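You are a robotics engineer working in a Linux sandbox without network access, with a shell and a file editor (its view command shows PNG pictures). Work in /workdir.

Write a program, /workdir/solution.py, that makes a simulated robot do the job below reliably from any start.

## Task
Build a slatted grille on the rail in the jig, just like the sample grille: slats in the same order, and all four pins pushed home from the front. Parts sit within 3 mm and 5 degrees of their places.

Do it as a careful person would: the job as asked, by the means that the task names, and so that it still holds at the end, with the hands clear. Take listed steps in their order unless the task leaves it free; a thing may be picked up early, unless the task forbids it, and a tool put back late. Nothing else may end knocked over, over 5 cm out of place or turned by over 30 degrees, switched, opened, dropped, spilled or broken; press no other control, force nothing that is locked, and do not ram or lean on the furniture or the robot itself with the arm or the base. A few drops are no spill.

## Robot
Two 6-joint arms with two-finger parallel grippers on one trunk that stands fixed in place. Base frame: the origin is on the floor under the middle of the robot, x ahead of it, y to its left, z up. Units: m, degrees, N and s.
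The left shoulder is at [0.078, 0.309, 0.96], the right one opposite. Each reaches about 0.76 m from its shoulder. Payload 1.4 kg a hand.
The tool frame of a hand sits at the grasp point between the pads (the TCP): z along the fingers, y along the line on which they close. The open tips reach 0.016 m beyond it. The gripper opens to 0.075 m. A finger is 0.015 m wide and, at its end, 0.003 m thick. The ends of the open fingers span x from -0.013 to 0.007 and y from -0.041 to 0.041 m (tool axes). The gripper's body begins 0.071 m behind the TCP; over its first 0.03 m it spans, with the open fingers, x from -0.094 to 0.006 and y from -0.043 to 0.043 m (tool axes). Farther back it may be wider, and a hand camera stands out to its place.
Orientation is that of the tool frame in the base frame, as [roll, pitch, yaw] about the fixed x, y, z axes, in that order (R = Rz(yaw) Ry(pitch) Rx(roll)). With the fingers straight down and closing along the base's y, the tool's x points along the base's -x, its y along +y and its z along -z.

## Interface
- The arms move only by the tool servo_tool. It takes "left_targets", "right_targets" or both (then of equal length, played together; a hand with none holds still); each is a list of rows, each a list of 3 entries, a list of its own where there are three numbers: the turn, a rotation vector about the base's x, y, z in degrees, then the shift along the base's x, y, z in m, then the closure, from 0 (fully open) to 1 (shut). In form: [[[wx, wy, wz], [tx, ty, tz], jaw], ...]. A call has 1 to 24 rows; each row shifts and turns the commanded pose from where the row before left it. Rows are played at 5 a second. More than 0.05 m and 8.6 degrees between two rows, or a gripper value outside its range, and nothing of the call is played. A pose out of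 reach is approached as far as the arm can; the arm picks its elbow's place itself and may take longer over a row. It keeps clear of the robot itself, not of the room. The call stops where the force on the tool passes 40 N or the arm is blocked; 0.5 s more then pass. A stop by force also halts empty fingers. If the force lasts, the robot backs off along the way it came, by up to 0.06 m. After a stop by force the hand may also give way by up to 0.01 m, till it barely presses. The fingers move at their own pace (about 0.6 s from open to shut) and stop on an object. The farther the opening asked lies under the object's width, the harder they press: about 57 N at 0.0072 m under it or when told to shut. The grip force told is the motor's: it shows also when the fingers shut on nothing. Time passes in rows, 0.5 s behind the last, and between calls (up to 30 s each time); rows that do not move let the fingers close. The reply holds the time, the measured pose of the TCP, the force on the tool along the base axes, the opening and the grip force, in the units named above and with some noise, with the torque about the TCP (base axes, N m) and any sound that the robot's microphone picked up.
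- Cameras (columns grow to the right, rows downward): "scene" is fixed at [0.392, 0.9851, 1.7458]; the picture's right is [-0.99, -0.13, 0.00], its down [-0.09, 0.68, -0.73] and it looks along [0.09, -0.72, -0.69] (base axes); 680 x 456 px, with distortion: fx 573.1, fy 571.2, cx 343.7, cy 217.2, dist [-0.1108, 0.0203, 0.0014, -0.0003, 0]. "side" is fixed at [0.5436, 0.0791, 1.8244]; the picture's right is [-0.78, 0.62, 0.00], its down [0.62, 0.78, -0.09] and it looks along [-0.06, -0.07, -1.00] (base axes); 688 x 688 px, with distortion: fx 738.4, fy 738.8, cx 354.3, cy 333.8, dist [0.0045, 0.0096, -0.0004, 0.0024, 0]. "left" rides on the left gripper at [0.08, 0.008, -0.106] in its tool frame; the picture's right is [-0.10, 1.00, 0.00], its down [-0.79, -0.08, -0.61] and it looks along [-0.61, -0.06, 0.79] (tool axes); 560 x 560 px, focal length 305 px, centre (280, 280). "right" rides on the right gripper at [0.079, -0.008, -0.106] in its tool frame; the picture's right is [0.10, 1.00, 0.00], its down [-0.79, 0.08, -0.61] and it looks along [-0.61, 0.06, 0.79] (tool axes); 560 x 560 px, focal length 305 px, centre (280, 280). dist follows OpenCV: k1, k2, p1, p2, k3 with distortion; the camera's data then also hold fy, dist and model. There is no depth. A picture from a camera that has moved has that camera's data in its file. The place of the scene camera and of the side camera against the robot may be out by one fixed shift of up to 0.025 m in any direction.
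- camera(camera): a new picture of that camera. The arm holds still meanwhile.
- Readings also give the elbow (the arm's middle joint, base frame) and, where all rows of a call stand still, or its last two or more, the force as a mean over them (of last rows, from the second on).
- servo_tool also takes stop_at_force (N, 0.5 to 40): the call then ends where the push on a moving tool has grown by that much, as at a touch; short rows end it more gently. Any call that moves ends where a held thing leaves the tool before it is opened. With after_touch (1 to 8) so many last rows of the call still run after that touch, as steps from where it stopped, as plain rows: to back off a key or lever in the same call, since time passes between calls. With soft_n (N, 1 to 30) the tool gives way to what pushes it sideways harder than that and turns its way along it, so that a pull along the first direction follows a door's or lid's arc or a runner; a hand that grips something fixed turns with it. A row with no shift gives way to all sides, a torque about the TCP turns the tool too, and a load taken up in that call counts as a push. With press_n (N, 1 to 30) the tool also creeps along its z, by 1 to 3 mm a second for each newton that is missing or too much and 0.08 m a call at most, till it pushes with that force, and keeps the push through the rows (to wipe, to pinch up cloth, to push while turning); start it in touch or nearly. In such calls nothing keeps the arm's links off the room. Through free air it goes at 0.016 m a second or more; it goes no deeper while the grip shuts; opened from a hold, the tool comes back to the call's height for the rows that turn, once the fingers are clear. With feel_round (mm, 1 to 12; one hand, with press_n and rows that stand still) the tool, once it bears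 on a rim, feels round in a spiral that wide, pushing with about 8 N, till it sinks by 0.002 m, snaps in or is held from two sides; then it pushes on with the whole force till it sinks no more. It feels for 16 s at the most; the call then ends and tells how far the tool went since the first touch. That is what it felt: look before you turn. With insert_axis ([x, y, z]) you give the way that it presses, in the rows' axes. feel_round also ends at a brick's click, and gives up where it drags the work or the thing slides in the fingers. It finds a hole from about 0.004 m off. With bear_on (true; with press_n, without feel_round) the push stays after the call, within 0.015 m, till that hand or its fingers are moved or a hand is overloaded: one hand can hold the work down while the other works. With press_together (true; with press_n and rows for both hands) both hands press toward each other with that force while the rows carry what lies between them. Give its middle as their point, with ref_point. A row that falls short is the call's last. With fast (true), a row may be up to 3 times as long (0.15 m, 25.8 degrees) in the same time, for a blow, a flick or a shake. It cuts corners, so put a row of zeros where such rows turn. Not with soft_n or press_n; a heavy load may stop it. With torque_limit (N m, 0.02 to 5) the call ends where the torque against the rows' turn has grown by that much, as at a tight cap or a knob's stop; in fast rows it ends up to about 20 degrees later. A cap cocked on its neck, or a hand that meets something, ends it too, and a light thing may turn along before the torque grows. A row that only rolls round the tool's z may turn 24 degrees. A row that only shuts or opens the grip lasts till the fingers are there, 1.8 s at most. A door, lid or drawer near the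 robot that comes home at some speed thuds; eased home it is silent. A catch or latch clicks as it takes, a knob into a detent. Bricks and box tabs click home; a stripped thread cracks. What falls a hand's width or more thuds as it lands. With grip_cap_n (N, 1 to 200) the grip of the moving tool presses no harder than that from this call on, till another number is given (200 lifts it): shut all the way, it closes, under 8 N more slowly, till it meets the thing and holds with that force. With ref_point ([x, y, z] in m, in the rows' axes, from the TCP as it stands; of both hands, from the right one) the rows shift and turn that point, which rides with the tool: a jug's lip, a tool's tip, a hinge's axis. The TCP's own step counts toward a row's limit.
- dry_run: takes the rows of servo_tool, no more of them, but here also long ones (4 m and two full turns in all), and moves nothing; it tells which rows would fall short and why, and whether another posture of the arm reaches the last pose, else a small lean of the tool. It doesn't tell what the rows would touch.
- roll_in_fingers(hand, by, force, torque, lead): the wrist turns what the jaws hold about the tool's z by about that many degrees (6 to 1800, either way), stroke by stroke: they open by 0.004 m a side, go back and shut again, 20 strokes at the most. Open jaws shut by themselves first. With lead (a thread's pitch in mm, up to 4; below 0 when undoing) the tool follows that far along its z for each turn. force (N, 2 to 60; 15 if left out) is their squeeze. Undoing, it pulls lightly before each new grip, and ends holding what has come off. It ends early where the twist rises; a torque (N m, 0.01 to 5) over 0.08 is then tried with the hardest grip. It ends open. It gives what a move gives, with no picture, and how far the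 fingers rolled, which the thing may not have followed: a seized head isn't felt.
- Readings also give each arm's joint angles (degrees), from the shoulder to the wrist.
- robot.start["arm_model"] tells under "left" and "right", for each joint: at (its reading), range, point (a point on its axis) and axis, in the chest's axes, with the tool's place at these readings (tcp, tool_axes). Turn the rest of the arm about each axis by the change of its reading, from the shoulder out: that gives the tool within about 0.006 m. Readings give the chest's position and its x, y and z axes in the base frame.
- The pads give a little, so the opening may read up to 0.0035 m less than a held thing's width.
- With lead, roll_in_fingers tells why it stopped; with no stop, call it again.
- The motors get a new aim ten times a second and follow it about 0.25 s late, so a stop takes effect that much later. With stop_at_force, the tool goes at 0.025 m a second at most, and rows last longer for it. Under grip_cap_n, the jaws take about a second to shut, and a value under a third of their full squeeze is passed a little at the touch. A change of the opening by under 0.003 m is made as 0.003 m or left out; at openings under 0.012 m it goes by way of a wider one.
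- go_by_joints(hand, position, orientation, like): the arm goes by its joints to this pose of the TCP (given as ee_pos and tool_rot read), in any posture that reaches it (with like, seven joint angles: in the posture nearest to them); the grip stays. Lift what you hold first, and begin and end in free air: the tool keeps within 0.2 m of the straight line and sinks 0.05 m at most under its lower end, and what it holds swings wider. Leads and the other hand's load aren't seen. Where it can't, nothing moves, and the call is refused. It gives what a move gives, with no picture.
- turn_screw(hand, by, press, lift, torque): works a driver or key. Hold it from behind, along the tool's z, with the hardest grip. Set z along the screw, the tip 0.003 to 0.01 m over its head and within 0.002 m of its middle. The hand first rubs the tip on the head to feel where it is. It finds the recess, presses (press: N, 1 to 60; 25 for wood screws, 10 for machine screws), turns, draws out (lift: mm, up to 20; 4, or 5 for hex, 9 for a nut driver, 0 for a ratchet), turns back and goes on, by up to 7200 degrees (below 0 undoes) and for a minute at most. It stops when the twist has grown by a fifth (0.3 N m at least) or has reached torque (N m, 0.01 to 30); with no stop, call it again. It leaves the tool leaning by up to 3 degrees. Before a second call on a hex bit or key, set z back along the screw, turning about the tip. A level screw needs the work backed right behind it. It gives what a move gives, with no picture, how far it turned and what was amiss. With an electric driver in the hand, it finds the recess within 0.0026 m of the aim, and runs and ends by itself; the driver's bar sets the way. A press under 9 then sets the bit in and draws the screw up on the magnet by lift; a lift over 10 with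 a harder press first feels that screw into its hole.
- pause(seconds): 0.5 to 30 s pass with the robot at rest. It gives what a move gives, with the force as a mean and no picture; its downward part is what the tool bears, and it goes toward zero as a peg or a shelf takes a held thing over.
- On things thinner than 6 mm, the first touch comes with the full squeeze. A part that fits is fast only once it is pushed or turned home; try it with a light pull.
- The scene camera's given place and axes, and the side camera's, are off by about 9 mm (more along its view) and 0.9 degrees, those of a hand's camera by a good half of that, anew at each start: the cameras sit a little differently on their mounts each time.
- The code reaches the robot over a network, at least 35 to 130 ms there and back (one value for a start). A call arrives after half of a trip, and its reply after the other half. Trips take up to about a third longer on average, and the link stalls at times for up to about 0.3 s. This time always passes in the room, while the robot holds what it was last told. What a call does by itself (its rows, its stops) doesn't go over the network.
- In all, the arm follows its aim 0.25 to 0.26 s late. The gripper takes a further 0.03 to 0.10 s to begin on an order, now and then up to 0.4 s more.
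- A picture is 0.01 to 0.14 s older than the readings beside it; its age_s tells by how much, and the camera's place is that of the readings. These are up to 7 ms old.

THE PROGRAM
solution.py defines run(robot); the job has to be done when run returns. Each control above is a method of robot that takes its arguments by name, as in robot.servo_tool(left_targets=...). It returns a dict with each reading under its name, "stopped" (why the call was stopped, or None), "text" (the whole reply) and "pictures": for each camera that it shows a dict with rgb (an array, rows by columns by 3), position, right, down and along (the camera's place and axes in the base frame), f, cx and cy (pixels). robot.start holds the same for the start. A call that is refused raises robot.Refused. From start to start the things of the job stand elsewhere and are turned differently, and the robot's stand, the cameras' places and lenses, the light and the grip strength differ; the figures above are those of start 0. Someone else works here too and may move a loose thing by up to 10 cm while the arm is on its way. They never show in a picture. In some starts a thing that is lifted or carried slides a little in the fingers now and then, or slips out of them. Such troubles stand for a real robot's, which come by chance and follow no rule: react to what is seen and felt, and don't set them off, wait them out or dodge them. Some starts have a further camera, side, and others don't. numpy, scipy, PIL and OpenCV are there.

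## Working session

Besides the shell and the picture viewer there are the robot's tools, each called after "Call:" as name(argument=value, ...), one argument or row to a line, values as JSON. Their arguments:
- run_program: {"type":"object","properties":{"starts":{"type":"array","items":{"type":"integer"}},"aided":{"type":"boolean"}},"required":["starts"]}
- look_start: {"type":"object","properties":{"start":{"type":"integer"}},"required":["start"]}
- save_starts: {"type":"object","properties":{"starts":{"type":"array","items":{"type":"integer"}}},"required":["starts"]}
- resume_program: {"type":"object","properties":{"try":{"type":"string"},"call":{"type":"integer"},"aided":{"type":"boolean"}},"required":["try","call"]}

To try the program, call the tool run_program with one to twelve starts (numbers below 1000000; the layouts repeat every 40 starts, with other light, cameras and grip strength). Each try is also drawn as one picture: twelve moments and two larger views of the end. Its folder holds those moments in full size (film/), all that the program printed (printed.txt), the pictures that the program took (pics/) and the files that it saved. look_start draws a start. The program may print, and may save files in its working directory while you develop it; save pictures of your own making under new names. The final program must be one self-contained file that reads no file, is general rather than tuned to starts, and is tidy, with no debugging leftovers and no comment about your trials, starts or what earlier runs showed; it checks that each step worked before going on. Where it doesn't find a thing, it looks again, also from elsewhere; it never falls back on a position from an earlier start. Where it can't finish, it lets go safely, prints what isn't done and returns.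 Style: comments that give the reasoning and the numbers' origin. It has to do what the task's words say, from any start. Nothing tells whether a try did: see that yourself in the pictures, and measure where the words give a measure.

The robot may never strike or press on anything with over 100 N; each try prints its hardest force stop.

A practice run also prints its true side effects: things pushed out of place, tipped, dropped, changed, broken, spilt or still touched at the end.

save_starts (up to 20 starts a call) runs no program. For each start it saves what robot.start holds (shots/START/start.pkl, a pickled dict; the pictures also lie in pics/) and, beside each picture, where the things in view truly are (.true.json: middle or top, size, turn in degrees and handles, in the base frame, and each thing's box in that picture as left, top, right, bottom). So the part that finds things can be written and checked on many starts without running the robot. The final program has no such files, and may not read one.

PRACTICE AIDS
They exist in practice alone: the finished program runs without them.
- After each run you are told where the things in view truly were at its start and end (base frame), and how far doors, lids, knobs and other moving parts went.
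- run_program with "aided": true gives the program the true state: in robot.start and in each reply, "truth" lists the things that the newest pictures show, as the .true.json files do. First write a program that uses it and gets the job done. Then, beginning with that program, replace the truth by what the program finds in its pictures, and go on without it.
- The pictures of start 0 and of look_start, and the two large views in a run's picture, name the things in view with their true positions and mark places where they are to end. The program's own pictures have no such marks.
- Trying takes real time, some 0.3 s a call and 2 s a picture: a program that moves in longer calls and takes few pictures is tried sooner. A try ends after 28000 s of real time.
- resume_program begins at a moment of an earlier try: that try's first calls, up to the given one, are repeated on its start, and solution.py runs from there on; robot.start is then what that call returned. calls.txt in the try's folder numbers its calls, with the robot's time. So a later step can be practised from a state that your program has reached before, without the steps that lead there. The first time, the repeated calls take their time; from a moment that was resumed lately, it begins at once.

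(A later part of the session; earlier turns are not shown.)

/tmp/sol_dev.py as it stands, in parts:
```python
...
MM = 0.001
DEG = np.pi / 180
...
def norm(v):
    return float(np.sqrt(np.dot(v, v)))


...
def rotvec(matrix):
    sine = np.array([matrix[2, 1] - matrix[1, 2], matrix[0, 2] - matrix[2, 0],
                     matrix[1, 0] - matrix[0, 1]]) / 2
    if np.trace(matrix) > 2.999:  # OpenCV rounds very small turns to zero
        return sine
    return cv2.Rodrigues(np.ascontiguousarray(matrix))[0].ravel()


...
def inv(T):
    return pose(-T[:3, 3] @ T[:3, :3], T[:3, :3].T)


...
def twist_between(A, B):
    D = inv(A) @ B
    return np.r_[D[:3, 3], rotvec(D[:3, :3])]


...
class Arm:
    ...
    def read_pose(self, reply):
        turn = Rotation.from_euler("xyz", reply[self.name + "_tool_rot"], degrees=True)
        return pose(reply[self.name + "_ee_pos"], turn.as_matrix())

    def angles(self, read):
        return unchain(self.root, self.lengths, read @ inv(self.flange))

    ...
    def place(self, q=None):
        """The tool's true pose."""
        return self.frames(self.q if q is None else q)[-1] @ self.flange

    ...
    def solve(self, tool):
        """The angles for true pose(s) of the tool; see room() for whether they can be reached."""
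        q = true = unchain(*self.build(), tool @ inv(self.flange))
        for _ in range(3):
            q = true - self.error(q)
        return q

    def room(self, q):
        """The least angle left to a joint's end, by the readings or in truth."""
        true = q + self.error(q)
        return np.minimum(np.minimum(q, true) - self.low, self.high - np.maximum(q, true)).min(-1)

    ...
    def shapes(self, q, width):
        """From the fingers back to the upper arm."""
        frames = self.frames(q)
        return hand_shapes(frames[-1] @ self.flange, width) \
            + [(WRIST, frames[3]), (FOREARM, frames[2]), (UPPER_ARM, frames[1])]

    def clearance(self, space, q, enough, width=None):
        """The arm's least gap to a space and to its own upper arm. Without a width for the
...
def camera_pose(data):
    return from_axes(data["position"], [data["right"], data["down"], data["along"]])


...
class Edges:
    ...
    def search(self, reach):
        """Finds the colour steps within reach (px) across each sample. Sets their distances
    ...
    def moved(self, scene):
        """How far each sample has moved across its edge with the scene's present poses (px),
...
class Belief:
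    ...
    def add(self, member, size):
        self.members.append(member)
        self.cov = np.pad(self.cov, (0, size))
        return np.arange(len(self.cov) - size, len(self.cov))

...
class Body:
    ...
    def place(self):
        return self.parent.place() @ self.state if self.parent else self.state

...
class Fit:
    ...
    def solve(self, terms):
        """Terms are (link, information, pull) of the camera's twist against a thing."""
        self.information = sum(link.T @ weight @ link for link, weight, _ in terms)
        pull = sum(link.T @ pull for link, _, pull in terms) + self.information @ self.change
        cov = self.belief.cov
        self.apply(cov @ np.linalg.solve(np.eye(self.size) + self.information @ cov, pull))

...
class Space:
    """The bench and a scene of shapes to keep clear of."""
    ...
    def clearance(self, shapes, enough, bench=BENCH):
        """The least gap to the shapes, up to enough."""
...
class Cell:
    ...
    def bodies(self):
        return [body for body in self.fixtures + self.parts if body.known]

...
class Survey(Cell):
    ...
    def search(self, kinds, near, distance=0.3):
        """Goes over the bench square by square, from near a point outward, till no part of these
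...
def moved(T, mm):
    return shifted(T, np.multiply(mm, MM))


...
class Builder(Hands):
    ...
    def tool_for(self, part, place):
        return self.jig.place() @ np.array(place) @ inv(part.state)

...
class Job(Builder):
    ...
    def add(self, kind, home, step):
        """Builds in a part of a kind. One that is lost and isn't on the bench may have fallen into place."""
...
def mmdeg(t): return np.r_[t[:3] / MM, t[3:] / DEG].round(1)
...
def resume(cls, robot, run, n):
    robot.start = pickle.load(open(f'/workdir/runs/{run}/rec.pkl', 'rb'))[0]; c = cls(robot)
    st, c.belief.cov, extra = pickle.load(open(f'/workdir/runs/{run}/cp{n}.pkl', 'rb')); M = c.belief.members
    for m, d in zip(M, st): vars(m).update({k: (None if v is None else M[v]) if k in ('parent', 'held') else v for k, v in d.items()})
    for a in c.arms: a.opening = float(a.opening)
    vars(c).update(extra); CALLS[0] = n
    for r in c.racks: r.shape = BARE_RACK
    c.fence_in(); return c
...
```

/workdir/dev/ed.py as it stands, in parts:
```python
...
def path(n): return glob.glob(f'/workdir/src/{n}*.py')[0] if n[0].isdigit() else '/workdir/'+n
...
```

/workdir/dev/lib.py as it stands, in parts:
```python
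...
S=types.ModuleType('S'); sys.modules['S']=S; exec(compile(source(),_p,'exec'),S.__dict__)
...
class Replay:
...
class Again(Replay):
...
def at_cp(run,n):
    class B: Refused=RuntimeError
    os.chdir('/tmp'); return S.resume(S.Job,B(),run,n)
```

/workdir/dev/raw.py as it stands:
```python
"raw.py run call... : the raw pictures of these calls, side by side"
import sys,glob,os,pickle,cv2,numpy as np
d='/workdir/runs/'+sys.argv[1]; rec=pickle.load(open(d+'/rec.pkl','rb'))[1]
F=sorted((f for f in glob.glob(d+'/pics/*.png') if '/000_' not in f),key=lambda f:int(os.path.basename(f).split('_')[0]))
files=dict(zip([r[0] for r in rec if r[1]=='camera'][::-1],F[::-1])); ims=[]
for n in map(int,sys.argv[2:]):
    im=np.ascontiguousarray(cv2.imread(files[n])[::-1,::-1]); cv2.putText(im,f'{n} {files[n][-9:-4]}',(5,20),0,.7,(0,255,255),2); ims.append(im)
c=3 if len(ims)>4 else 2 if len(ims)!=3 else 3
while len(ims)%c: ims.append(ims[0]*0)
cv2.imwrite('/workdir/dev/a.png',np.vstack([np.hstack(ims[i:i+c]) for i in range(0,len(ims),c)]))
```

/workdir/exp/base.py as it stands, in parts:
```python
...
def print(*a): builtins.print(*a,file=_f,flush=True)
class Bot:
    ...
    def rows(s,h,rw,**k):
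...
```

```bash
cd /workdir && cat > dev/t.py <<'EOF'
from lib import *
from S import *
run='033_start184'; R=Again(run); c=S.resume(S.Job,R,run,894); arm=c.arms[0]; last=None
for n,name,k,r in R.rec[866:890]:
    if name=='camera':
        if n==867 or n==869: print([a for a in r if a!='text'])
        T=camera_pose(r['pictures']['left'])@inv(arm.mount) if k['camera']=='left' else None
    else: T=arm.read_pose(r)
    if T is not None: print(n,name[:3],r.get('time_s'),(T[:3,3]/MM).round(1),(arm.angles(T)/DEG).round(2))
EOF
./py dev/t.py | sed 's/  */ /g'
```

```text
867 ser 1772.6 [ 462.9 63.9 1006.8] [-42.18 -77.14 127.16 -43.57 19.17 99.14]
868 ser 1777.5 [ 472.1 65.7 1004.2] [-40.71 -75.98 125.94 -43.09 17.47 99.81]
['stopped', 'taken', 'pictures']
870 cam None [ 472. 67.8 1001.6] [-40.47 -75.76 126.38 -43.63 17.3 99.79]
871 ser 1782.8 [ 452.4 66.9 1004.8] [-42.99 -78.77 129.57 -43.93 19.79 99.34]
873 cam None [ 451.7 68.8 1002.3] [-42.81 -78.59 130.13 -44.63 19.61 99.29]
874 ser 1786.6 [ 454.1 66.1 1004.7] [-43.07 -78.39 128.94 -43.55 20.29 99.24]
875 ser 1792.0 [ 464.3 66.5 1004.7] [-41.67 -76.97 127.38 -43.78 18.7 99.13]
876 ser 1796.9 [ 471.2 64.9 1005.7] [-41.07 -75.91 125.89 -43.49 18.15 99.84]
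878 cam None [ 471.3 67.4 1003.2] [-40.74 -75.68 126.38 -44.17 17.88 99.87]
879 ser 1802.3 [ 452.3 65.8 1003.3] [-43.11 -78.33 129.56 -44.35 19.82 99.44]
881 cam None [ 451.5 67.7 1001. ] [-42.95 -78.16 130.14 -45.1 19.68 99.42]
882 ser 1805.9 [ 454. 65.2 1003.5] [-43.13 -77.75 129.12 -44.79 20.18 99.39]
883 ser 1811.2 [ 465.4 66.9 1007.1] [-41.65 -76.68 127.19 -44.59 19.08 99.41]
884 ser 1816.2 [ 471.6 65.4 1003.1] [-40.92 -75.48 126.07 -44. 17.92 99.84]
886 cam None [ 470.9 67.1 1000.7] [-40.76 -75.3 126.61 -44.69 17.74 99.81]
887 ser 1821.6 [ 452.5 66.3 1003.5] [-43.21 -77.95 129.56 -45.14 20.36 99.51]
889 cam None [ 452.1 68.3 1000.9] [-42.99 -77.73 130.11 -45.84 20.1 99.49]
890 ser 1825.5 [ 454.3 65. 1002.9] [-43.07 -77.5 129.16 -45.19 20. 99.45]
```

```bash
cd /workdir && cat > dev/t.py <<'EOF'
from lib import *
from S import *
for st in (184,163,126,178,148):
  R=Replay(f'033_start{st}'); c=S.Job(R)
  for arm in c.arms:
    D=[]; last=None
    for n,name,k,r in R.rec:
        if name!='camera': last=arm.read_pose(r); mine=arm.name+'_targets' in k; rows=k.get(arm.name+'_targets',[[0,[0,0,0]]])
        elif k['camera']==arm.name and last is not None:
            T=camera_pose(r['pictures'][arm.name])@inv(arm.mount); D.append([n,mine,norm(rows[-1][1])/MM,*((T-last)[:3,3]/MM),*mmdeg(twist_between(last,T))])
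    D=np.array(D)
    for m in (0,1): E=D[D[:,1]==m][:,3:]; print(st,arm.name[0],'moved' if m else 'still',len(E),'base',np.median(E[:,:3],0).round(1),E[:,:3].std(0).round(1),'tool',np.median(E[:,3:],0).round(1),E[:,3:].std(0).round(1))
EOF
./py dev/t.py | sed 's/  */ /g'
```

```text
184 l still 57 base [-0. 1.3 0.3] [0.9 0.6 1. ] tool [-0.7 -0.5 -1.2 0. 0. -0.1] [1.1 0.8 0.5 0. 0.1 0. ]
184 l moved 139 base [-0.3 1.6 -0.3] [0.8 0.7 1.3] tool [ 0.3 -1.1 -0.5 0. 0. 0. ] [1.4 1.2 0.6 0.1 0.1 0.1]
184 r still 99 base [0.6 0.7 0.8] [0.4 0.4 0.4] tool [-0.4 0.8 0.6 0. 0. 0. ] [0.6 0.5 0.3 0.1 0.1 0. ]
184 r moved 84 base [ 0.9 -0.1 0.5] [0.5 0.6 0.4] tool [0. 0.1 0.6 0. 0. 0. ] [0.6 0.7 0.6 0.1 0.1 0.1]
163 l still 50 base [-1.7 1.2 0.4] [0.7 0.6 0.8] tool [-0. -0.6 -1.8 -0.1 -0.1 0. ] [0.9 0.7 0.5 0.1 0.1 0.1]
163 l moved 164 base [-1.7 1. 0.1] [0.7 0.9 1. ] tool [-0.2 -0.4 -1.5 -0.1 0. 0. ] [1. 1. 0.8 0.1 0.1 0.1]
163 r still 120 base [0.6 1.1 0.6] [0.4 0.3 0.4] tool [ 0. 0.9 1. -0.1 0.1 0. ] [0.5 0.7 0.4 0.1 0.1 0. ]
163 r moved 75 base [0.7 0.7 0.5] [0.6 0.7 0.7] tool [ 0.3 0.8 1. -0.1 0.1 0. ] [0.6 0.8 0.6 0.1 0.1 0.1]
126 l still 58 base [ 0.4 -0.5 -1.5] [0.5 0.8 0.8] tool [ 1.2 0.6 1. 0.1 0.1 -0.1] [0.6 0.5 0.3 0.1 0.1 0. ]
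126 l moved 243 base [ 0.6 -0.6 -1.5] [0.6 1. 0.8] tool [ 1.5 0.6 0.9 0.1 0.1 -0.1] [0.8 0.8 0.4 0.1 0.1 0.1]
126 r still 193 base [0.6 0.1 0.6] [0.3 0.4 0.4] tool [-0.8 0.6 0.1 0.1 -0.1 0. ] [0.4 0.4 0.2 0.1 0.1 0.1]
126 r moved 80 base [0.4 0. 0.8] [0.5 0.7 0.7] tool [-0.8 0.8 0.1 0.1 -0.1 -0.1] [0.5 0.4 0.3 0.1 0.1 0.1]
178 l still 47 base [ 0.3 -0.7 -0.8] [0.5 0.5 0.6] tool [0.5 0.5 0.8 0.1 0.1 0.1] [0.6 0.4 0.4 0.1 0.1 0.1]
178 l moved 115 base [ 0.2 -1. -0.6] [0.6 0.6 0.7] tool [0.8 0.6 0.4 0. 0.1 0.1] [0.9 0.7 0.4 0.1 0.1 0.1]
178 r still 76 base [0.5 0.9 0.5] [0.4 0.4 0.3] tool [-0.4 0.6 0.7 0. 0. 0. ] [0.5 0.6 0.2 0.1 0.1 0.1]
178 r moved 67 base [0.4 0.4 0.5] [0.5 0.5 0.6] tool [-0.2 0.6 0.7 0. 0.1 0. ] [0.4 0.5 0.3 0.1 0.1 0.1]
148 l still 68 base [-1.2 1.6 0.5] [1.1 0.8 1. ] tool [-0.3 -0.8 -1.8 0. 0.1 0. ] [1.1 0.8 0.4 0.1 0.1 0.1]
148 l moved 238 base [-1.3 1.1 0.1] [1.1 1. 1. ] tool [-0.2 -1. -1.1 0. 0.1 0. ] [1.3 1.1 0.8 0.1 0.1 0.1]
148 r still 98 base [1.2 0.9 0.2] [0.5 0.4 0.4] tool [-0.6 0.3 1.5 0. 0.1 0. ] [0.5 0.6 0.4 0. 0. 0. ]
148 r moved 150 base [1.1 0.5 0.3] [0.8 0.8 0.6] tool [0.2 0.4 1. 0. 0.1 0.1] [0.7 0.8 0.7 0.1 0.1 0.1]
```

```bash
cd /workdir && cat > dev/t.py <<'EOF'
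from lib import *
from S import *
for st in (184,163,126,178):
  R=Replay(f'033_start{st}'); c=S.Job(R); s=R.start
  for arm in c.arms:
    A=[];B=[];M=[]; last=None; T0=arm.read_pose(s); m=s['arm_model'][arm.name]
    for n,name,k,r in R.rec:
        if name!='camera': last=arm.read_pose(r); mine=arm.name+'_targets' in k
        elif k['camera']==arm.name and last is not None:
            T=camera_pose(r['pictures'][arm.name])@inv(arm.mount); M.append(mine); A.append(last[:3,:3]@T0[:3,:3].T-np.eye(3)); B.append(np.c_[(T-last)[:3,3]/MM,rotvec(T[:3,:3]@last[:3,:3].T)/DEG])
    A,B,M=map(np.array,(A,B,M)); b=np.linalg.lstsq(np.vstack(A[~M]),np.vstack(B[~M]),rcond=None)[0]; E=B-A@b
    print(st,arm.name[0],'b',b.T.round(2).tolist(),'res',E[~M].std(0).T.round(2).tolist(),'moved',E[M].mean(0)[:,0].round(2),E[M].std(0)[:,0].round(2),'| ee-tcp',((T0[:3,3]-np.add(m['tcp'],s['chest position']))/MM).round(1),'mount',(arm.mount[:3,3]/MM).round(1), m['tcp'],s['chest position'])
EOF
./py dev/t.py | sed 's/  */ /g'
```

```text
184 l b [[0.07, -1.56, 0.55], [0.02, -0.05, 0.0]] res [[0.17, 0.21, 0.21], [0.02, 0.03, 0.04]] moved [ 0.22 0.14 -0.26] [0.29 0.34 0.24] | ee-tcp [ 0.1 0. -0.3] mount [ 79.8 9.5 -105.9] [0.2691, 0.0545, 0.0496] [-0.0, -0.0, 0.9601]
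184 r b [[-0.24, 0.37, -1.15], [0.03, -0.04, -0.02]] res [[0.16, 0.17, 0.14], [0.03, 0.03, 0.04]] moved [ 0.03 0.14 -0.05] [0.2 0.24 0.22] | ee-tcp [ 0.1 0.1 -0.1] mount [ 79.1 -8.2 -107.4] [0.304, -0.2551, 0.0495] [-0.0, -0.0, 0.9601]
163 l b [[0.94, -1.11, 0.77], [0.09, 0.01, -0.04]] res [[0.18, 0.2, 0.17], [0.03, 0.03, 0.04]] moved [-0.05 0.04 0.13] [0.31 0.43 0.32] | ee-tcp [-0.1 0. 0.2] mount [ 80.3 9. -105.6] [0.2671, 0.4567, 0.0478] [0.0, -0.0001, 0.9598]
163 r b [[-0.44, 0.09, -1.21], [0.08, 0.06, -0.04]] res [[0.17, 0.19, 0.2], [0.03, 0.03, 0.03]] moved [-0.11 0.25 -0.05] [0.3 0.35 0.29] | ee-tcp [0. 0.1 0.1] mount [ 79.2 -7.8 -107.3] [0.3088, -0.1276, 0.0497] [0.0, -0.0001, 0.9598]
126 l b [[-1.18, 1.01, 0.47], [-0.02, -0.02, 0.18]] res [[0.26, 0.24, 0.18], [0.03, 0.03, 0.04]] moved [ 0.09 0.1 -0.15] [0.38 0.4 0.29] | ee-tcp [-0.4 0.3 0. ] mount [ 78.4 6.9 -106.1] [0.2654, 0.4567, 0.0474] [0.0001, -0.0001, 0.9599]
126 r b [[0.39, 0.43, -1.01], [-0.02, -0.02, 0.15]] res [[0.22, 0.2, 0.17], [0.03, 0.03, 0.04]] moved [ 0.05 -0.04 -0.11] [0.31 0.37 0.28] | ee-tcp [0.2 0.3 0.1] mount [ 80.1 -8.2 -107.2] [0.3031, -0.1426, 0.0494] [0.0001, -0.0001, 0.9599]
178 l b [[-0.52, 0.97, 0.3], [-0.04, 0.13, -0.03]] res [[0.17, 0.17, 0.23], [0.03, 0.03, 0.03]] moved [ 0.09 -0.13 -0.17] [0.26 0.31 0.28] | ee-tcp [-0.2 0.1 0. ] mount [ 79.3 6.7 -105.9] [0.3065, 0.1352, 0.0499] [0.0002, 0.0, 0.9599]
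178 r b [[0.07, -0.08, -0.98], [-0.06, 0.1, -0.0]] res [[0.19, 0.16, 0.17], [0.03, 0.03, 0.04]] moved [-0.07 0.14 -0.18] [0.25 0.31 0.3 ] | ee-tcp [-0.1 0.2 0. ] mount [ 79.7 -7.9 -107.5] [0.3033, -0.1385, 0.0495] [0.0002, 0.0, 0.9599]
```

```bash
cd /workdir && cat > dev/t.py <<'EOF'
from lib import *
from S import *
for st in (184,163,126,178,148,137):
  R=Replay(f'033_start{st}'); c=S.Job(R); s=R.start
  for arm in c.arms:
    A=[];B=[];N=[]; last=None; T0=arm.read_pose(s)
    for n,name,k,r in R.rec:
        if name!='camera': last=arm.read_pose(r)
        elif k['camera']==arm.name and last is not None:
            T=camera_pose(r['pictures'][arm.name])@inv(arm.mount); N.append(n); A.append(last[:3,:3]@T0[:3,:3].T-np.eye(3)); B.append(np.c_[(T-last)[:3,3]/MM,rotvec(T[:3,:3]@last[:3,:3].T)/DEG])
    A,B,N=map(np.array,(A,B,N)); b=np.linalg.lstsq(np.vstack(A),np.vstack(B),rcond=None)[0]; E=np.linalg.norm(B-A@b,axis=1)
    print(st,arm.name[0],np.percentile(E,[50,90,99,100],axis=0).T.round(2).tolist(),N[np.argsort(-E[:,0])[:3]])
EOF
./py dev/t.py | sed 's/  */ /g'
```

```text
184 l [[0.51, 0.76, 1.27, 1.9], [0.06, 0.11, 0.15, 0.2]] [ 636 243 1005]
184 r [[0.28, 0.51, 0.78, 1.08], [0.06, 0.09, 0.12, 0.16]] [192 684 65]
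163 l [[0.38, 0.88, 1.86, 2.09], [0.07, 0.12, 0.24, 0.34]] [ 475 1145 1098]
163 r [[0.36, 0.63, 1.33, 2.59], [0.06, 0.09, 0.2, 0.26]] [312 470 588]
126 l [[0.42, 0.84, 1.45, 4.79], [0.06, 0.1, 0.26, 1.28]] [1579 606 826]
126 r [[0.42, 0.68, 0.95, 1.06], [0.06, 0.1, 0.15, 0.19]] [735 197 909]
178 l [[0.4, 0.71, 1.19, 1.56], [0.06, 0.1, 0.16, 0.2]] [932 337 16]
178 r [[0.41, 0.62, 1.0, 1.37], [0.05, 0.09, 0.11, 0.13]] [183 394 188]
148 l [[0.39, 0.9, 1.87, 2.53], [0.07, 0.14, 0.26, 0.33]] [ 804 155 1479]
148 r [[0.41, 0.81, 1.45, 1.72], [0.07, 0.12, 0.27, 0.4]] [1200 986 442]
137 l [[0.33, 0.67, 1.34, 2.07], [0.06, 0.11, 0.23, 0.4]] [785 289 994]
137 r [[0.4, 0.66, 1.07, 1.54], [0.06, 0.09, 0.17, 0.34]] [ 85 732 107]
```

```bash
cd /workdir && awk -F'[][]' '$2>=1299 && $2<=1315' runs/033_start126/out.txt | grep -E ' mv |settle|AIM|RUB' | cut -c1-135 | sed 's/  */ /g'; grep -E 'passed its limit' runs/033_start126/out.txt | cut -c1-140; awk -F'[][]' '$2>=1570 && $2<=1580' runs/033_start126/out.txt | grep -E ' mv |settle|AIM|RUB' | cut -c1-120 | sed 's/  */ /g'; ./py dev/raw.py 033_start126 1306 1307
```

```text
[1299] mv l 10 t=2870 err [ 0.9 0. -0.9] J [ 1 32 -26 -3 14 -9] F [0.2, -0.2, -0.4] w 11.6 58.3 
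[1299] settle [ 1.9 0.8 -0.8]
[1300] mv l 9 t=2872 err [ 0.4 -0.2 -0.6] J [ -7 21 -15 -4 24 -6] F [-1.4, 0.6, -0.4] w 11.6 57.3 
[1300] settle [-0.6 -1.1 -0. ]
[1302] AIM [-6.2 -1.1 -1.4] [-6.2 -1.1 -1.4]
[1303] mv l 9 t=2876 err [ 0.9 0.8 -0.8] J [ 12 24 -17 -4 4 7] F [-0.4, -1.4, 3.2] w 11.6 58.5 
[1303] settle [-0.2 -0.2 -0.2]
[1304] mv l 24 t=2882 err [-2.6 -0.1 -7.8] J [ -6 82 -39 113 -27 -6] F [0.2, 1.8, 2.5] w 11.6 57.7 
[1305] mv l 22 t=2886 err [-6.8 0.2 -9.1] J [-29 41 9 181 -13 -4] F [-5.5, 1.4, 2.5] w 11.6 58.4 
[1307] RUB 5 [ -2.6 -2.1 -10.9] [ -2.6 -2.1 -10.9] [ -2.5 -1.9 -10.4]
[1308] mv l 10 t=2891 err [ 1.1 -0.3 -0.8] J [ -3 35 -27 -13 18 -10] F [-0.5, 0.6, -1.7] w 11.6 57.9 
[1308] settle [ 0.6 -0. -0. ]
[1310] AIM [-5.2 0.4 -1.9] [-5.2 0.4 -1.9]
[1311] mv l 9 t=2895 err [ 0.9 -0. -1.5] J [ 6 37 -36 21 1 -13] F [0.2, 0.4, -1.3] w 11.6 57.8 
[1311] settle [-0.1 -0.9 -0.9]
[1312] mv l 24 t=2900 err [-2.6 1.6 -7.6] J [ 12 68 -42 151 -19 -16] F [2.6, -2.0, -1.4] w 11.6 58.2 
[1313] mv l 22 t=2905 err [-6.6 0.2 -9.2] J [-33 45 -5 200 1 4] F [-3.6, -0.4, 0.8] w 11.6 58.2 
[1315] RUB 6 [ -2.5 -2.1 -11. ] [ -2.5 -2.1 -11. ] [ -2.5 -1.8 -10.5]
[1577]  mv l 22 t=3518 err [-95.3 -16.9 -90.7] J [-486 -116  472 2086 -810  223] F [5.2, -4.3, -0.6] w 11.6 58.2 stopped in row 19 (left han
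[1570] mv l 10 t=3498 err [-77.4 -20.8 -95.9] J [-430 117 454 1525 -758 116] F [-22.3, 4.1, 0.9] w 11.6 58.2 
[1570] settle [6.5 4.6 7.9]
[1572] AIM [-2.6 2.7 6.2] [-2.6 2.7 6.2]
[1573] mv l 9 t=3503 err [-79.8 -20.5 -93. ] J [-444 56 453 1625 -739 132] F [-24.7, 4.9, 2.6] w 11.6 57.7 
[1573] settle [2.8 4.3 7.4]
[1574] mv l 10 t=3506 err [-77.9 -16. -87.1] J [-430 1 436 1666 -626 130] F [-24.1, 5.2, 0.8] w 11.6 57.7 
[1574] settle [2.9 3.5 8. ]
[1575] mv l 10 t=3508 err [-77.1 -13.7 -83. ] J [-421 -44 468 1615 -572 151] F [-24.9, 6.6, 2.1] w 11.6 57.6 
[1575] settle [3.1 3.1 7. ]
[1576] mv l 24 t=3514 err [-78.6 -11.3 -85.5] J [-388 -47 430 1769 -650 172] F [-20.5, 2.2, 7.0] w 11.6 58.0 
[1577] mv l 22 t=3518 err [-95.3 -16.9 -90.7] J [-486 -116 472 2086 -810 223] F [5.2, -4.3, -0.6] w 11.6 58.2 stopped
[1580] mv r 6 t=3525 err [-1.7 -2. 0.5] J [-18 -57 34 58 12 -12] F [-0.6, -0.8, -4.1] w 5.4 0.0 ['stops so far: 1
```

View /workdir/dev/a.png

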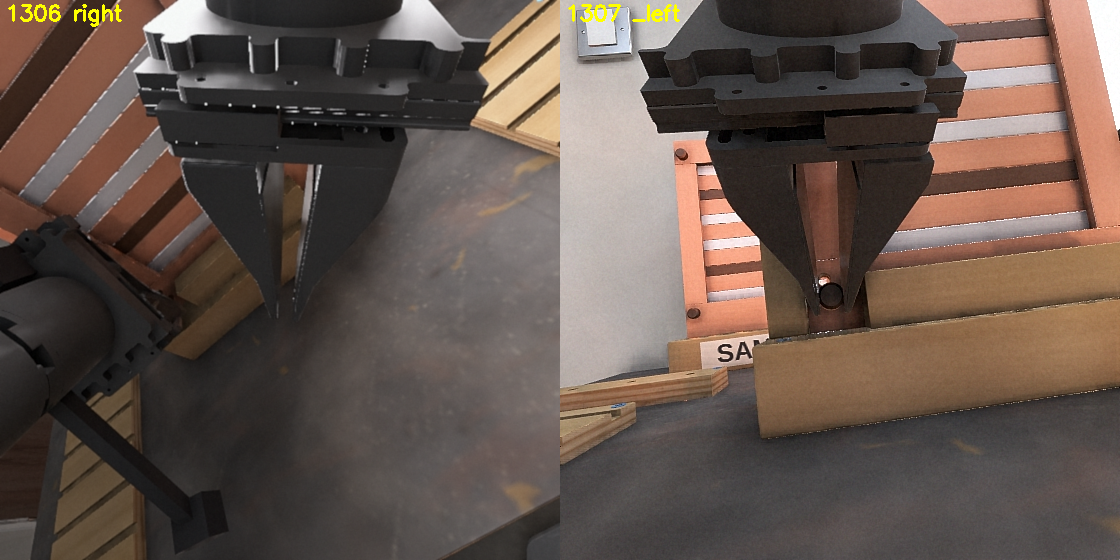

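```bash
cd /workdir && cat > dev/t.py <<'EOF'
from lib import *
from S import *
for run,n in (('033_start126',1340),('033_start126',1514),('033_start126',1631),('033_start137',952)):
    c=at_cp(run,n); arm=[a for a in c.arms if a.held][0]; pin=arm.held
    print(n,arm.name,(arm.q/DEG).round(),'x',arm.place()[:3,0].round(2),'z',arm.place()[:3,2].round(2),'pin axis in tool',(-pin.state[:3,2]).round(2),(pin.state[:3,3]/MM).round(1))
    for mm in (19.5,6):
        q=arm.solve(c.tool_for(pin,moved(pin.home,-mm*X)))
        out=[]
        for nm,sh in zip('F F palm lens wrist fore upper'.split(),arm.shapes(q,arm.width)):
            g,b=min((Space([(b.shape,b.place())]).clearance([sh],.03,bench=0),b.kind.name) for b in c.bodies() if b is not pin)
            if g<.03: out.append((nm,b,round(g/MM,1)))
        print('  ',mm,out,round(arm.room(q)/DEG,1))
EOF
./py dev/t.py | sed 's/  */ /g;s/np.float64//g'; cat runs/033_start1{29,37,63,74,75,76,78,79,81,84}/out.txt | grep -B1 ' settle' | grep ' mv ' | python3 -c "
import sys,re,numpy as np
J=np.array([[int(x) for x in re.search(r'J \[(.*?)\]',l).group(1).split()] for l in sys.stdin]); print(len(J)); print(np.percentile(J,[0.1,1,50,99,99.9],axis=0).round())"
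```

```text
1340 left [-25. -58. 115. -26. 24. -12.] x [-0.5 -0. -0.87] z [ 0.87 0.03 -0.5 ] pin axis in tool [-0.49 -0.03 0.87] [-4.9 -0.3 11.7]
 19.5 [('F', 'jig', (11.6)), ('F', 'jig', (10.7))] 43.6
 6 [('F', 'jig', (2.7)), ('F', 'jig', (3.4)), ('palm', 'stile', (23.4))] 46.8
1514 left [-41. -47. 98. -23. 26. -45.] x [-0.47 -0.45 -0.76] z [ 0.88 -0.18 -0.44] pin axis in tool [-0.47 -0.06 0.88] [-4.8 -0.4 12.9]
 19.5 [('F', 'jig', (6.4)), ('F', 'jig', (11.4))] 50.8
 6 [('F', 'jig', (5.0)), ('F', 'jig', (2.7))] 52.0
1631 left [-41. -45. 82. 5. 28. -38.] x [-0.61 -0.21 -0.76] z [ 0.79 -0.08 -0.61] pin axis in tool [-0.57 -0.09 0.82] [ 5.6 -0.3 -1.4]
 19.5 [('F', 'jig', (1.1)), ('F', 'jig', (-0.1)), ('palm', 'stile', (10.2))] 58.1
 6 [('F', 'jig', (-9.0)), ('F', 'stile', (-8.5)), ('palm', 'stile', (0.5)), ('wrist', 'stile', (19.6))] 56.4
952 left [-60. -13. 29. 50. 75. -8.] x [-0.47 0.77 -0.43] z [ 0.88 0.39 -0.26] pin axis in tool [-0.49 0.02 0.87] [-2. 0. 11.3]
 19.5 [('F', 'jig', (6.9)), ('F', 'jig', (10.0))] -3.0
 6 [('F', 'jig', (1.5)), ('F', 'jig', (-0.6))] -5.2
1606
[[ -57. -139. -348. -189.  -71.  -92.]
 [ -45.  -36.  -84. -111.  -52.  -59.]
 [  -1.   14.   19.   -6.    0.   -2.]
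 [  38.   74.   85.  108.   94.   70.]
 [  79.  106.  115.  485.  163.  135.]]
```

```bash
cd /workdir && for a in "181 174 186" "148 1354 1366" "176 777 792" "179 675 688"; do set -- $a; awk -F'[][]' "\$2>=$2 && \$2<=$3" runs/033_start$1/out.txt | grep -v -E 'CHECKP|view|opt' | sed 's/  */ /g' | cut -c1-118; echo; done
```

```text
[174] mv l 1 t=354 err [13.1 1.1 -3.9] J [ 166 117 -176 90 -158 68] F [0.6, 0.0, -0.5] w 0.0 46.2 
[175] SURPRISE 0.84 [0.94]
[175] pic l cam [ 0.7 -3.3 -2.3 0.5 0. 0. ] F:1.00 F:1.00 ji:0.88 st:1.00 st:0.98 whsl:0.97
[176] pic r cam [ 0.1 0.1 0. -0. -0. 0. ] F:0.99 F:0.96 ji:0.90 sagr:0.91 ra:0.66 ra:0.93 pibl:0.79 st:0.88 st:0.88 to
[176] PROUD white slat 0.97 [[-0.4, -0.0, -0.2], [-0.3, -0.0, -0.3]]
[176] SET white slat
[176] PICK beech slat left 0.9 [ 0. -45. 9.2 127.3 127.3 0. ] [-38. -74. 128. 35. -0. 50.]
[177] mv l 23 t=362 err [15.4 -0.2 -1.6] J [ 168 199 -201 -59 40 287] F [0.3, -0.6, -0.8] w 21.9 0.1 
[178] pic l cam [ 0.5 -1. -0.3 0.2 -0. 0.1] F:0.97 F:1.00 ji:0.96 ra:0.95 tora:0.71 besl:0.99 besl:0.98 besl:1.00 besl
[179] mv l 14 t=366 err [12.9 0.7 14.2] J [ 104 -111 -330 457 129 136] F [-2.4, -2.0, 17.8] w 22.1 0.7 
[179] settle [12.2 0. 14.2]
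[180] mv l 9 t=368 err [16.2 -0.1 18.3] J [ 79 -182 -375 529 213 130] F [-1.0, -0.5, 22.5] w 21.9 0.0 
[180] settle [11.7 -0.1 14. ]
[181] mv l 10 t=371 err [19.5 0.5 22. ] J [ 79 -253 -407 598 303 134] F [-0.9, -2.1, 28.4] w 21.9 0.1 
[181] settle [10.9 0.8 13.5]
[182] mv l 4 t=372 err [ 6.9 3.4 -3.3] J [ 114 200 -131 18 63 161] F [-4.9, 1.0, 1.3] w 21.9 0.0 
[182] TROUBLE the left hand met something fetch>take_up>pick>reach
[182] PICK beech slat left 0.9 [ 0. -45. 9.1 127.3 127.3 0. ] [-38. -74. 128. 35. -0. 50.]
[183] mv l 3 t=374 err [ 7.3 0.1 -3.7] J [ 105 199 -131 -32 -13 183] F [0.1, 1.0, -1.6] w 21.9 0.1 
[184] pic l cam [ 0.7 -1.3 -0.7 0.1 0.2 -0.2] F:0.96 F:1.00 ji:0.96 ra:0.95 besl:1.00 besl:1.00 besl:1.00 besl:1.00 be
[185] mv l 13 t=377 err [ 5.3 -0.1 -1. ] J [ 72 101 -109 29 -3 117] F [0.3, -0.7, 0.5] w 21.9 0.1 
[185] settle [ 4.6 -1.3 -0.9]
[186] mv l 9 t=380 err [ 5.8 0.2 -1.3] J [ 79 115 -114 15 9 91] F [-0.4, 0.6, 0.0] w 21.9 0.1 
[186] settle [ 2.1 1.2 -0.6]

[1354] pic l cam [ 0.4 -1.1 0.1 0.1 -0. 0. ] F:0.97 F:1.00 sagr:0.93 st:0.96 st:0.96 tora:1.00 besl:0.91 besl:1.00 bes
[1355] pic r cam [-0.4 0.2 0.2 -0. -0.1 -0.1] F:1.00 F:0.96 ji:0.95 ra:0.91
[1355] PROUD pin 0.97 [[-0.5, 0.3, -0.0]]
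[1355] SET pin
[1355] PICK pin left 2.7 [ -5.2 0. 16.8 0. 145. 0. ] [ 8. -27. 44. 35. -6. 4.]
[1356] mv l 14 t=3113 err [ 1. -0.2 2.6] J [-19 -35 24 -32 62 -14] F [-13.8, -2.6, 0.8] w 28.1 0.1 ['stops so far: 2, 
[1357] SURPRISE 0.86 [0.92]
[1357] pic l cam [-1.1 -2.6 -1.4 0.2 -0.4 -0. ] F:0.95 F:0.94 sagr:0.91 ra:0.95 pibl:0.96 pi:0.94 pi:0.90 pi:0.78
[1358] mv l 13 t=3117 err [-1.9 -0.5 -1.2] J [ -6 -13 37 13 16 -2] F [-0.2, 0.4, 0.2] w 28.1 0.0 ['stops so far: 2, th
[1358] settle [-1.8 -0.4 -0.8]
[1359] mv l 9 t=3119 err [0.4 0.5 2.4] J [ -2 2 -68 77 23 -1] F [3.1, -0.3, 0.3] w 28.1 0.0 ['stops so far: 2, the har
[1359] settle [1.8 0.9 3.2]
[1360] mv l 9 t=3122 err [-3.8 -1. -3.4] J [ -9 -10 63 25 20 -12] F [3.3, 0.4, -0.2] w 28.1 0.0 ['stops so far: 2, the
[1360] settle [-3.9 -1.4 -4.9]
[1361] mv l 5 t=3124 err [-2. -0.1 -8.9] J [ 1 112 -58 51 9 -25] F [5.0, 0.5, -2.6] w 28.1 0.0 ['stops so far: 2, the 
[1361] TROUBLE the left hand met something fetch>take_up>pick>reach
[1361] PICK pin left 2.8 [ -5.2 0. 16.8 0. 145. 0. ] [ 8. -27. 43. 36. -6. 4.]
[1362] mv l 3 t=3125 err [-1.7 0.1 -4.5] J [ 3 44 -9 27 0 3] F [-0.8, -0.9, -0.1] w 28.1 0.0 ['stops so far: 2, the ha
[1363] pic l cam [-0. -1. -0.7 0.1 -0. -0. ] F:1.00 F:0.85 sagr:0.87 ra:0.99 pibl:0.96 pi:0.98 pi:0.97 pi:0.89
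[1364] mv l 13 t=3129 err [-1.9 1.2 -1.8] J [ 6 -18 68 -29 22 21] F [-3.0, -0.8, 0.2] w 28.1 0.0 ['stops so far: 2, th
[1364] settle [-1.5 1. -1.2]
[1365] mv l 9 t=3131 err [-0.5 1.1 2.2] J [ 1 -32 10 23 35 2] F [-2.7, -0.1, 0.4] w 28.1 0.0 ['stops so far: 2, the ha
[1365] settle [0.7 0.3 3.2]
[1366] mv l 9 t=3134 err [-2.8 -0.7 -2.4] J [ -6 -19 72 -5 7 15] F [4.0, 1.2, -0.5] w 28.1 0.0 ['stops so far: 2, the 
[1366] settle [-2.2 -1.7 -3.8]

[777] pic r cam [-0.1 0.3 -0. -0. -0. -0. ] F:0.96 F:1.00 sagr:0.97 st:1.00 st:1.00 tora:0.97 besl:1.00 besl:1.00 besl
[777] PROUD top rail 0.96 [[-0.1, 0.8, -0.0], [-0.0, 0.8, 0.6]]
[777] SET top rail
[777] PICK pin left 3.2 [ -5. 1.3 16.8 19. 143.9 -6. ] [-12. -24. 44. 32. -1. 9.]
[778] mv l 23 t=1580 err [-0.9 0.6 2. ] J [ 2 -125 237 -192 11 -16] F [7.8, -1.4, -0.1] w 28.0 0.0 
[779] pic l cam [ 1.6 -2.3 -1.3 0.3 0.2 0. ] F:0.93 F:0.99 ji:0.95 sagr:0.93 ra:0.91 pibl:0.95 pi:0.84 pi:0.95 pi:0.93
[780] mv l 13 t=1584 err [-0.6 -2. 1.4] J [-20 -19 5 14 6 -18] F [0.7, 0.1, 0.9] w 28.0 0.1 
[780] settle [-0.5 -3.6 2. ]
[781] mv l 9 t=1586 err [-0.2 -2.3 -2.1] J [-21 36 -26 -3 5 -14] F [-10.7, 2.7, 1.1] w 28.0 0.1 
[781] settle [ 0.2 0.5 -3.7]
[782] mv l 9 t=1589 err [ 1.4 -0.6 1. ] J [ -7 47 -126 95 14 3] F [-2.7, 1.1, 0.9] w 28.0 0.0 
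[782] settle [1.6 1.8 2.3]
[783] mv l 1 t=1590 err [ 3.3 -7.3 11.3] J [ -46 -49 -131 97 -47 -19] F [-3.9, -0.3, 2.1] w 0.0 42.5 
[784] mv l 1 t=1591 err [ 1.4 -3.7 1.7] J [ -16 41 -122 80 -54 -8] F [-0.2, -0.3, 1.1] w 28.0 0.2 
[785] mv l 6 t=1593 err [-1. -2. -6.2] J [-16 104 -95 64 -18 4] F [6.0, -0.2, -1.9] w 28.0 0.0 
[785] TROUBLE the pin is not where it was fetch>take_up>pick>lose
[786] mv l 6 t=1595 err [-0.1 -3.2 -3.6] J [-50 56 -20 -9 39 2] F [3.4, 0.3, -1.8] w 6.0 0.0 
[787] pic l cam [-0.1 -1.6 -0.6 0.2 -0.1 0.1] F:1.00 F:0.99 ji:0.94 sagr:0.90 ra:0.98 pibl:0.95 st:0.99 besl:0.95 besl
[788] mv l 20 t=1600 err [ 0.5 -0.3 4.4] J [ 1 -43 -21 21 -3 -36] F [-0.6, 1.5, 0.1] w 6.0 0.0 
[789] SURPRISE 0.62 [0.95 0.95 0.95 0.95 0.95]
[789] pic l cam [-1.5 -5.6 -2.2 0.5 0.3 -0.3] F:0.91 F:1.00 ji:0.90 sagr:0.85 ra:0.99 pibl:0.99 st:0.88 besl:0.93 besl
[789] part pin 0.95 [0.671 0.169 0.761]
[789] PICK pin left 3.7 [ -5.6 1.5 16.5 18.3 139. -6.7] [-12. -24. 42. 33. -3. 8.]
[790] mv l 24 t=1610 err [0.8 1. 0.5] J [ 7 51 -126 112 -3 66] F [-3.0, 0.7, 1.2] w 28.0 0.0 
[791] mv l 1 t=1611 err [2.6 1.2 2.7] J [ 10 41 -140 89 2 71] F [9.4, -3.1, -1.0] w 28.0 0.1 
[792] pic l cam [-1.4 -1.9 -0.9 0.3 -0.2 0. ] F:0.93 F:1.00 ji:0.93 sagr:0.92 ra:0.97 pibl:0.96 pi:0.87 pi:0.90 pi:0.8

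[675] mv r 16 t=1386 err [-2. -1.6 -1.6] J [ -5 -32 82 -15 -17 16] F [2.8, 1.1, -0.6] w 47.6 0.0 
[676] pic r cam [-1.2 -0. 0.3 0. -0.1 -0. ] F:1.00 F:0.94 ji:0.85 ra:1.00 st:0.47
[676] confirm top rail 0.64 0.7 [-0.9 4.3 -6.6 3.8 0.6 -1. ]
[677] mv r 13 t=1391 err [-0.6 0.3 -1.8] J [ 7 -4 52 -51 -11 11] F [-0.9, 0.0, 0.4] w 47.6 0.0 
[677] settle [-0.7 1.4 -1.6]
[678] mv r 9 t=1394 err [-1.4 0.3 -4.5] J [ 10 13 72 -68 -13 3] F [-8.0, -2.1, 0.8] w 47.6 0.0 
[678] settle [-0.8 -0.8 -3.2]
[679] mv r 9 t=1396 err [-1.2 2.1 -2.1] J [ 24 -10 72 -71 -6 12] F [11.1, 3.1, -0.9] w 47.6 0.0 
[679] settle [-0.1 1.7 1.8]
[680] mv r 1 t=1398 err [-0.7 1.1 -2.2] J [ 13 8 34 -39 -1 6] F [-1.7, -1.6, -0.7] w 0.0 28.5 
[681] mv r 1 t=1399 err [-0.8 1. -2.1] J [ 12 4 40 -40 -1 5] F [0.0, 0.9, 0.2] w 47.5 0.1 
[682] mv r 6 t=1401 err [-2.2 0.3 -9.1] J [ 5 26 145 -132 13 5] F [-3.5, -0.4, -2.0] w 47.5 0.0 
[682] TROUBLE the top rail is not where it was fetch>take_up>pick>lose
[683] mv r 10 t=1406 err [-2.3 1.3 -5.9] J [ 20 36 57 -45 -10 -10] F [-4.0, 0.1, -0.9] w 5.0 0.0 
[684] pic r cam [ 0.5 -2.2 -0.9 0.2 0. -0.1] F:0.97 F:1.00 ji:0.92 ra:0.96 st:0.92 besl:1.00 besl:1.00 whsl:1.00 whsl:
[685] mv r 7 t=1409 err [-0.7 1.4 1.1] J [ 20 -51 60 -59 -35 -8] F [-2.1, 1.2, -0.2] w 5.0 0.2 
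[686] pic r cam [ 0.1 -2.3 -0.4 0.2 0. -0.1] F:0.99 F:0.94 ji:0.92 ra:0.98
[687] mv r 6 t=1412 err [-1.4 -0.9 -5.3] J [-10 25 75 -60 11 54] F [0.9, -0.6, -1.2] w 5.0 0.0 
[688] pic r cam [ 0.5 0.7 0.3 -0. -0. 0.2] F:1.00 F:0.96 ji:0.80 ra:0.80 st:0.80
```

```bash
cd /workdir && cat > dev/t.py <<'EOF'
from lib import *
from S import *
import re,collections
C=collections.Counter()
for d in sorted(glob.glob('/workdir/runs/033_*')):
    R=Replay(os.path.basename(d)); out=[]
    for n,name,k,r in R.rec:
        for l in r.get('text','').splitlines():
            if not l.startswith(('time_s','left_','right_','chest','stops so')):
                C[re.sub(r'[\d.]+','#',l)[:330]]+=1
                m=re.findall(r'([\d.]+) m\b',l)
                if m and max(map(float,m))>.004: out.append((n,max(map(float,m))))
    print(d[-3:],out[:14])
for l,n in C.most_common(4): print(n,l)
EOF
./py dev/t.py;  awk -F'[][]' '$2>=168 && $2<=174' runs/033_start181/out.txt | sed 's/  */ /g' | cut -c1-118
```

```text
126 []
129 []
137 []
148 []
163 []
174 []
175 []
176 []
178 []
179 []
181 [(173, 0.01), (288, 0.006), (674, 0.006), (675, 0.007)]
184 []
5727 left joints allow a turn about the tool's z of: [#, -#]
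4550 taken
3249 right joints allow a turn about the tool's z of: [#, -#]
5 right joints allow a turn about the tool's z of: [#, #]
[168] mv l 6 t=340 err [-0.7 -1. -0.8] J [-14 27 -7 -26 5 65] F [0.2, 0.2, 1.0] w 11.9 60.0 
[169] mv l 21 t=345 err [-0.5 0.4 0.6] J [ -3 10 13 -67 -3 62] F [-2.0, 2.7, 4.2] w 11.9 60.3 
[170] mv l 9 t=347 err [-0.6 -0. -0.5] J [ -6 31 -5 -84 -1 18] F [-0.3, -0.9, -0.4] w 11.9 60.1 
[170] SINK 1 [[1.0, -1.2, 1.7], [0.8, -1.1, 3.0]]
[171] mv l 1 t=348 err [-0.5 -0.9 4.2] J [ -12 43 -49 -244 18 136] F [-0.1, 0.1, 0.8] w 16.8 0.0 
[172] mv l 9 t=351 err [-0.2 0. -4. ] J [ -4 83 -56 -24 24 14] F [-1.4, 1.2, -0.7] w 16.8 0.1 
[173] mv l 7 t=352 err [12.4 1.3 -4.4] J [ 159 124 -168 75 -150 68] F [-0.6, 3.7, 5.5] w 16.8 0.2 ["left hand out of r
[174] mv l 1 t=354 err [13.1 1.1 -3.9] J [ 166 117 -176 90 -158 68] F [0.6, 0.0, -0.5] w 0.0 46.2 
```

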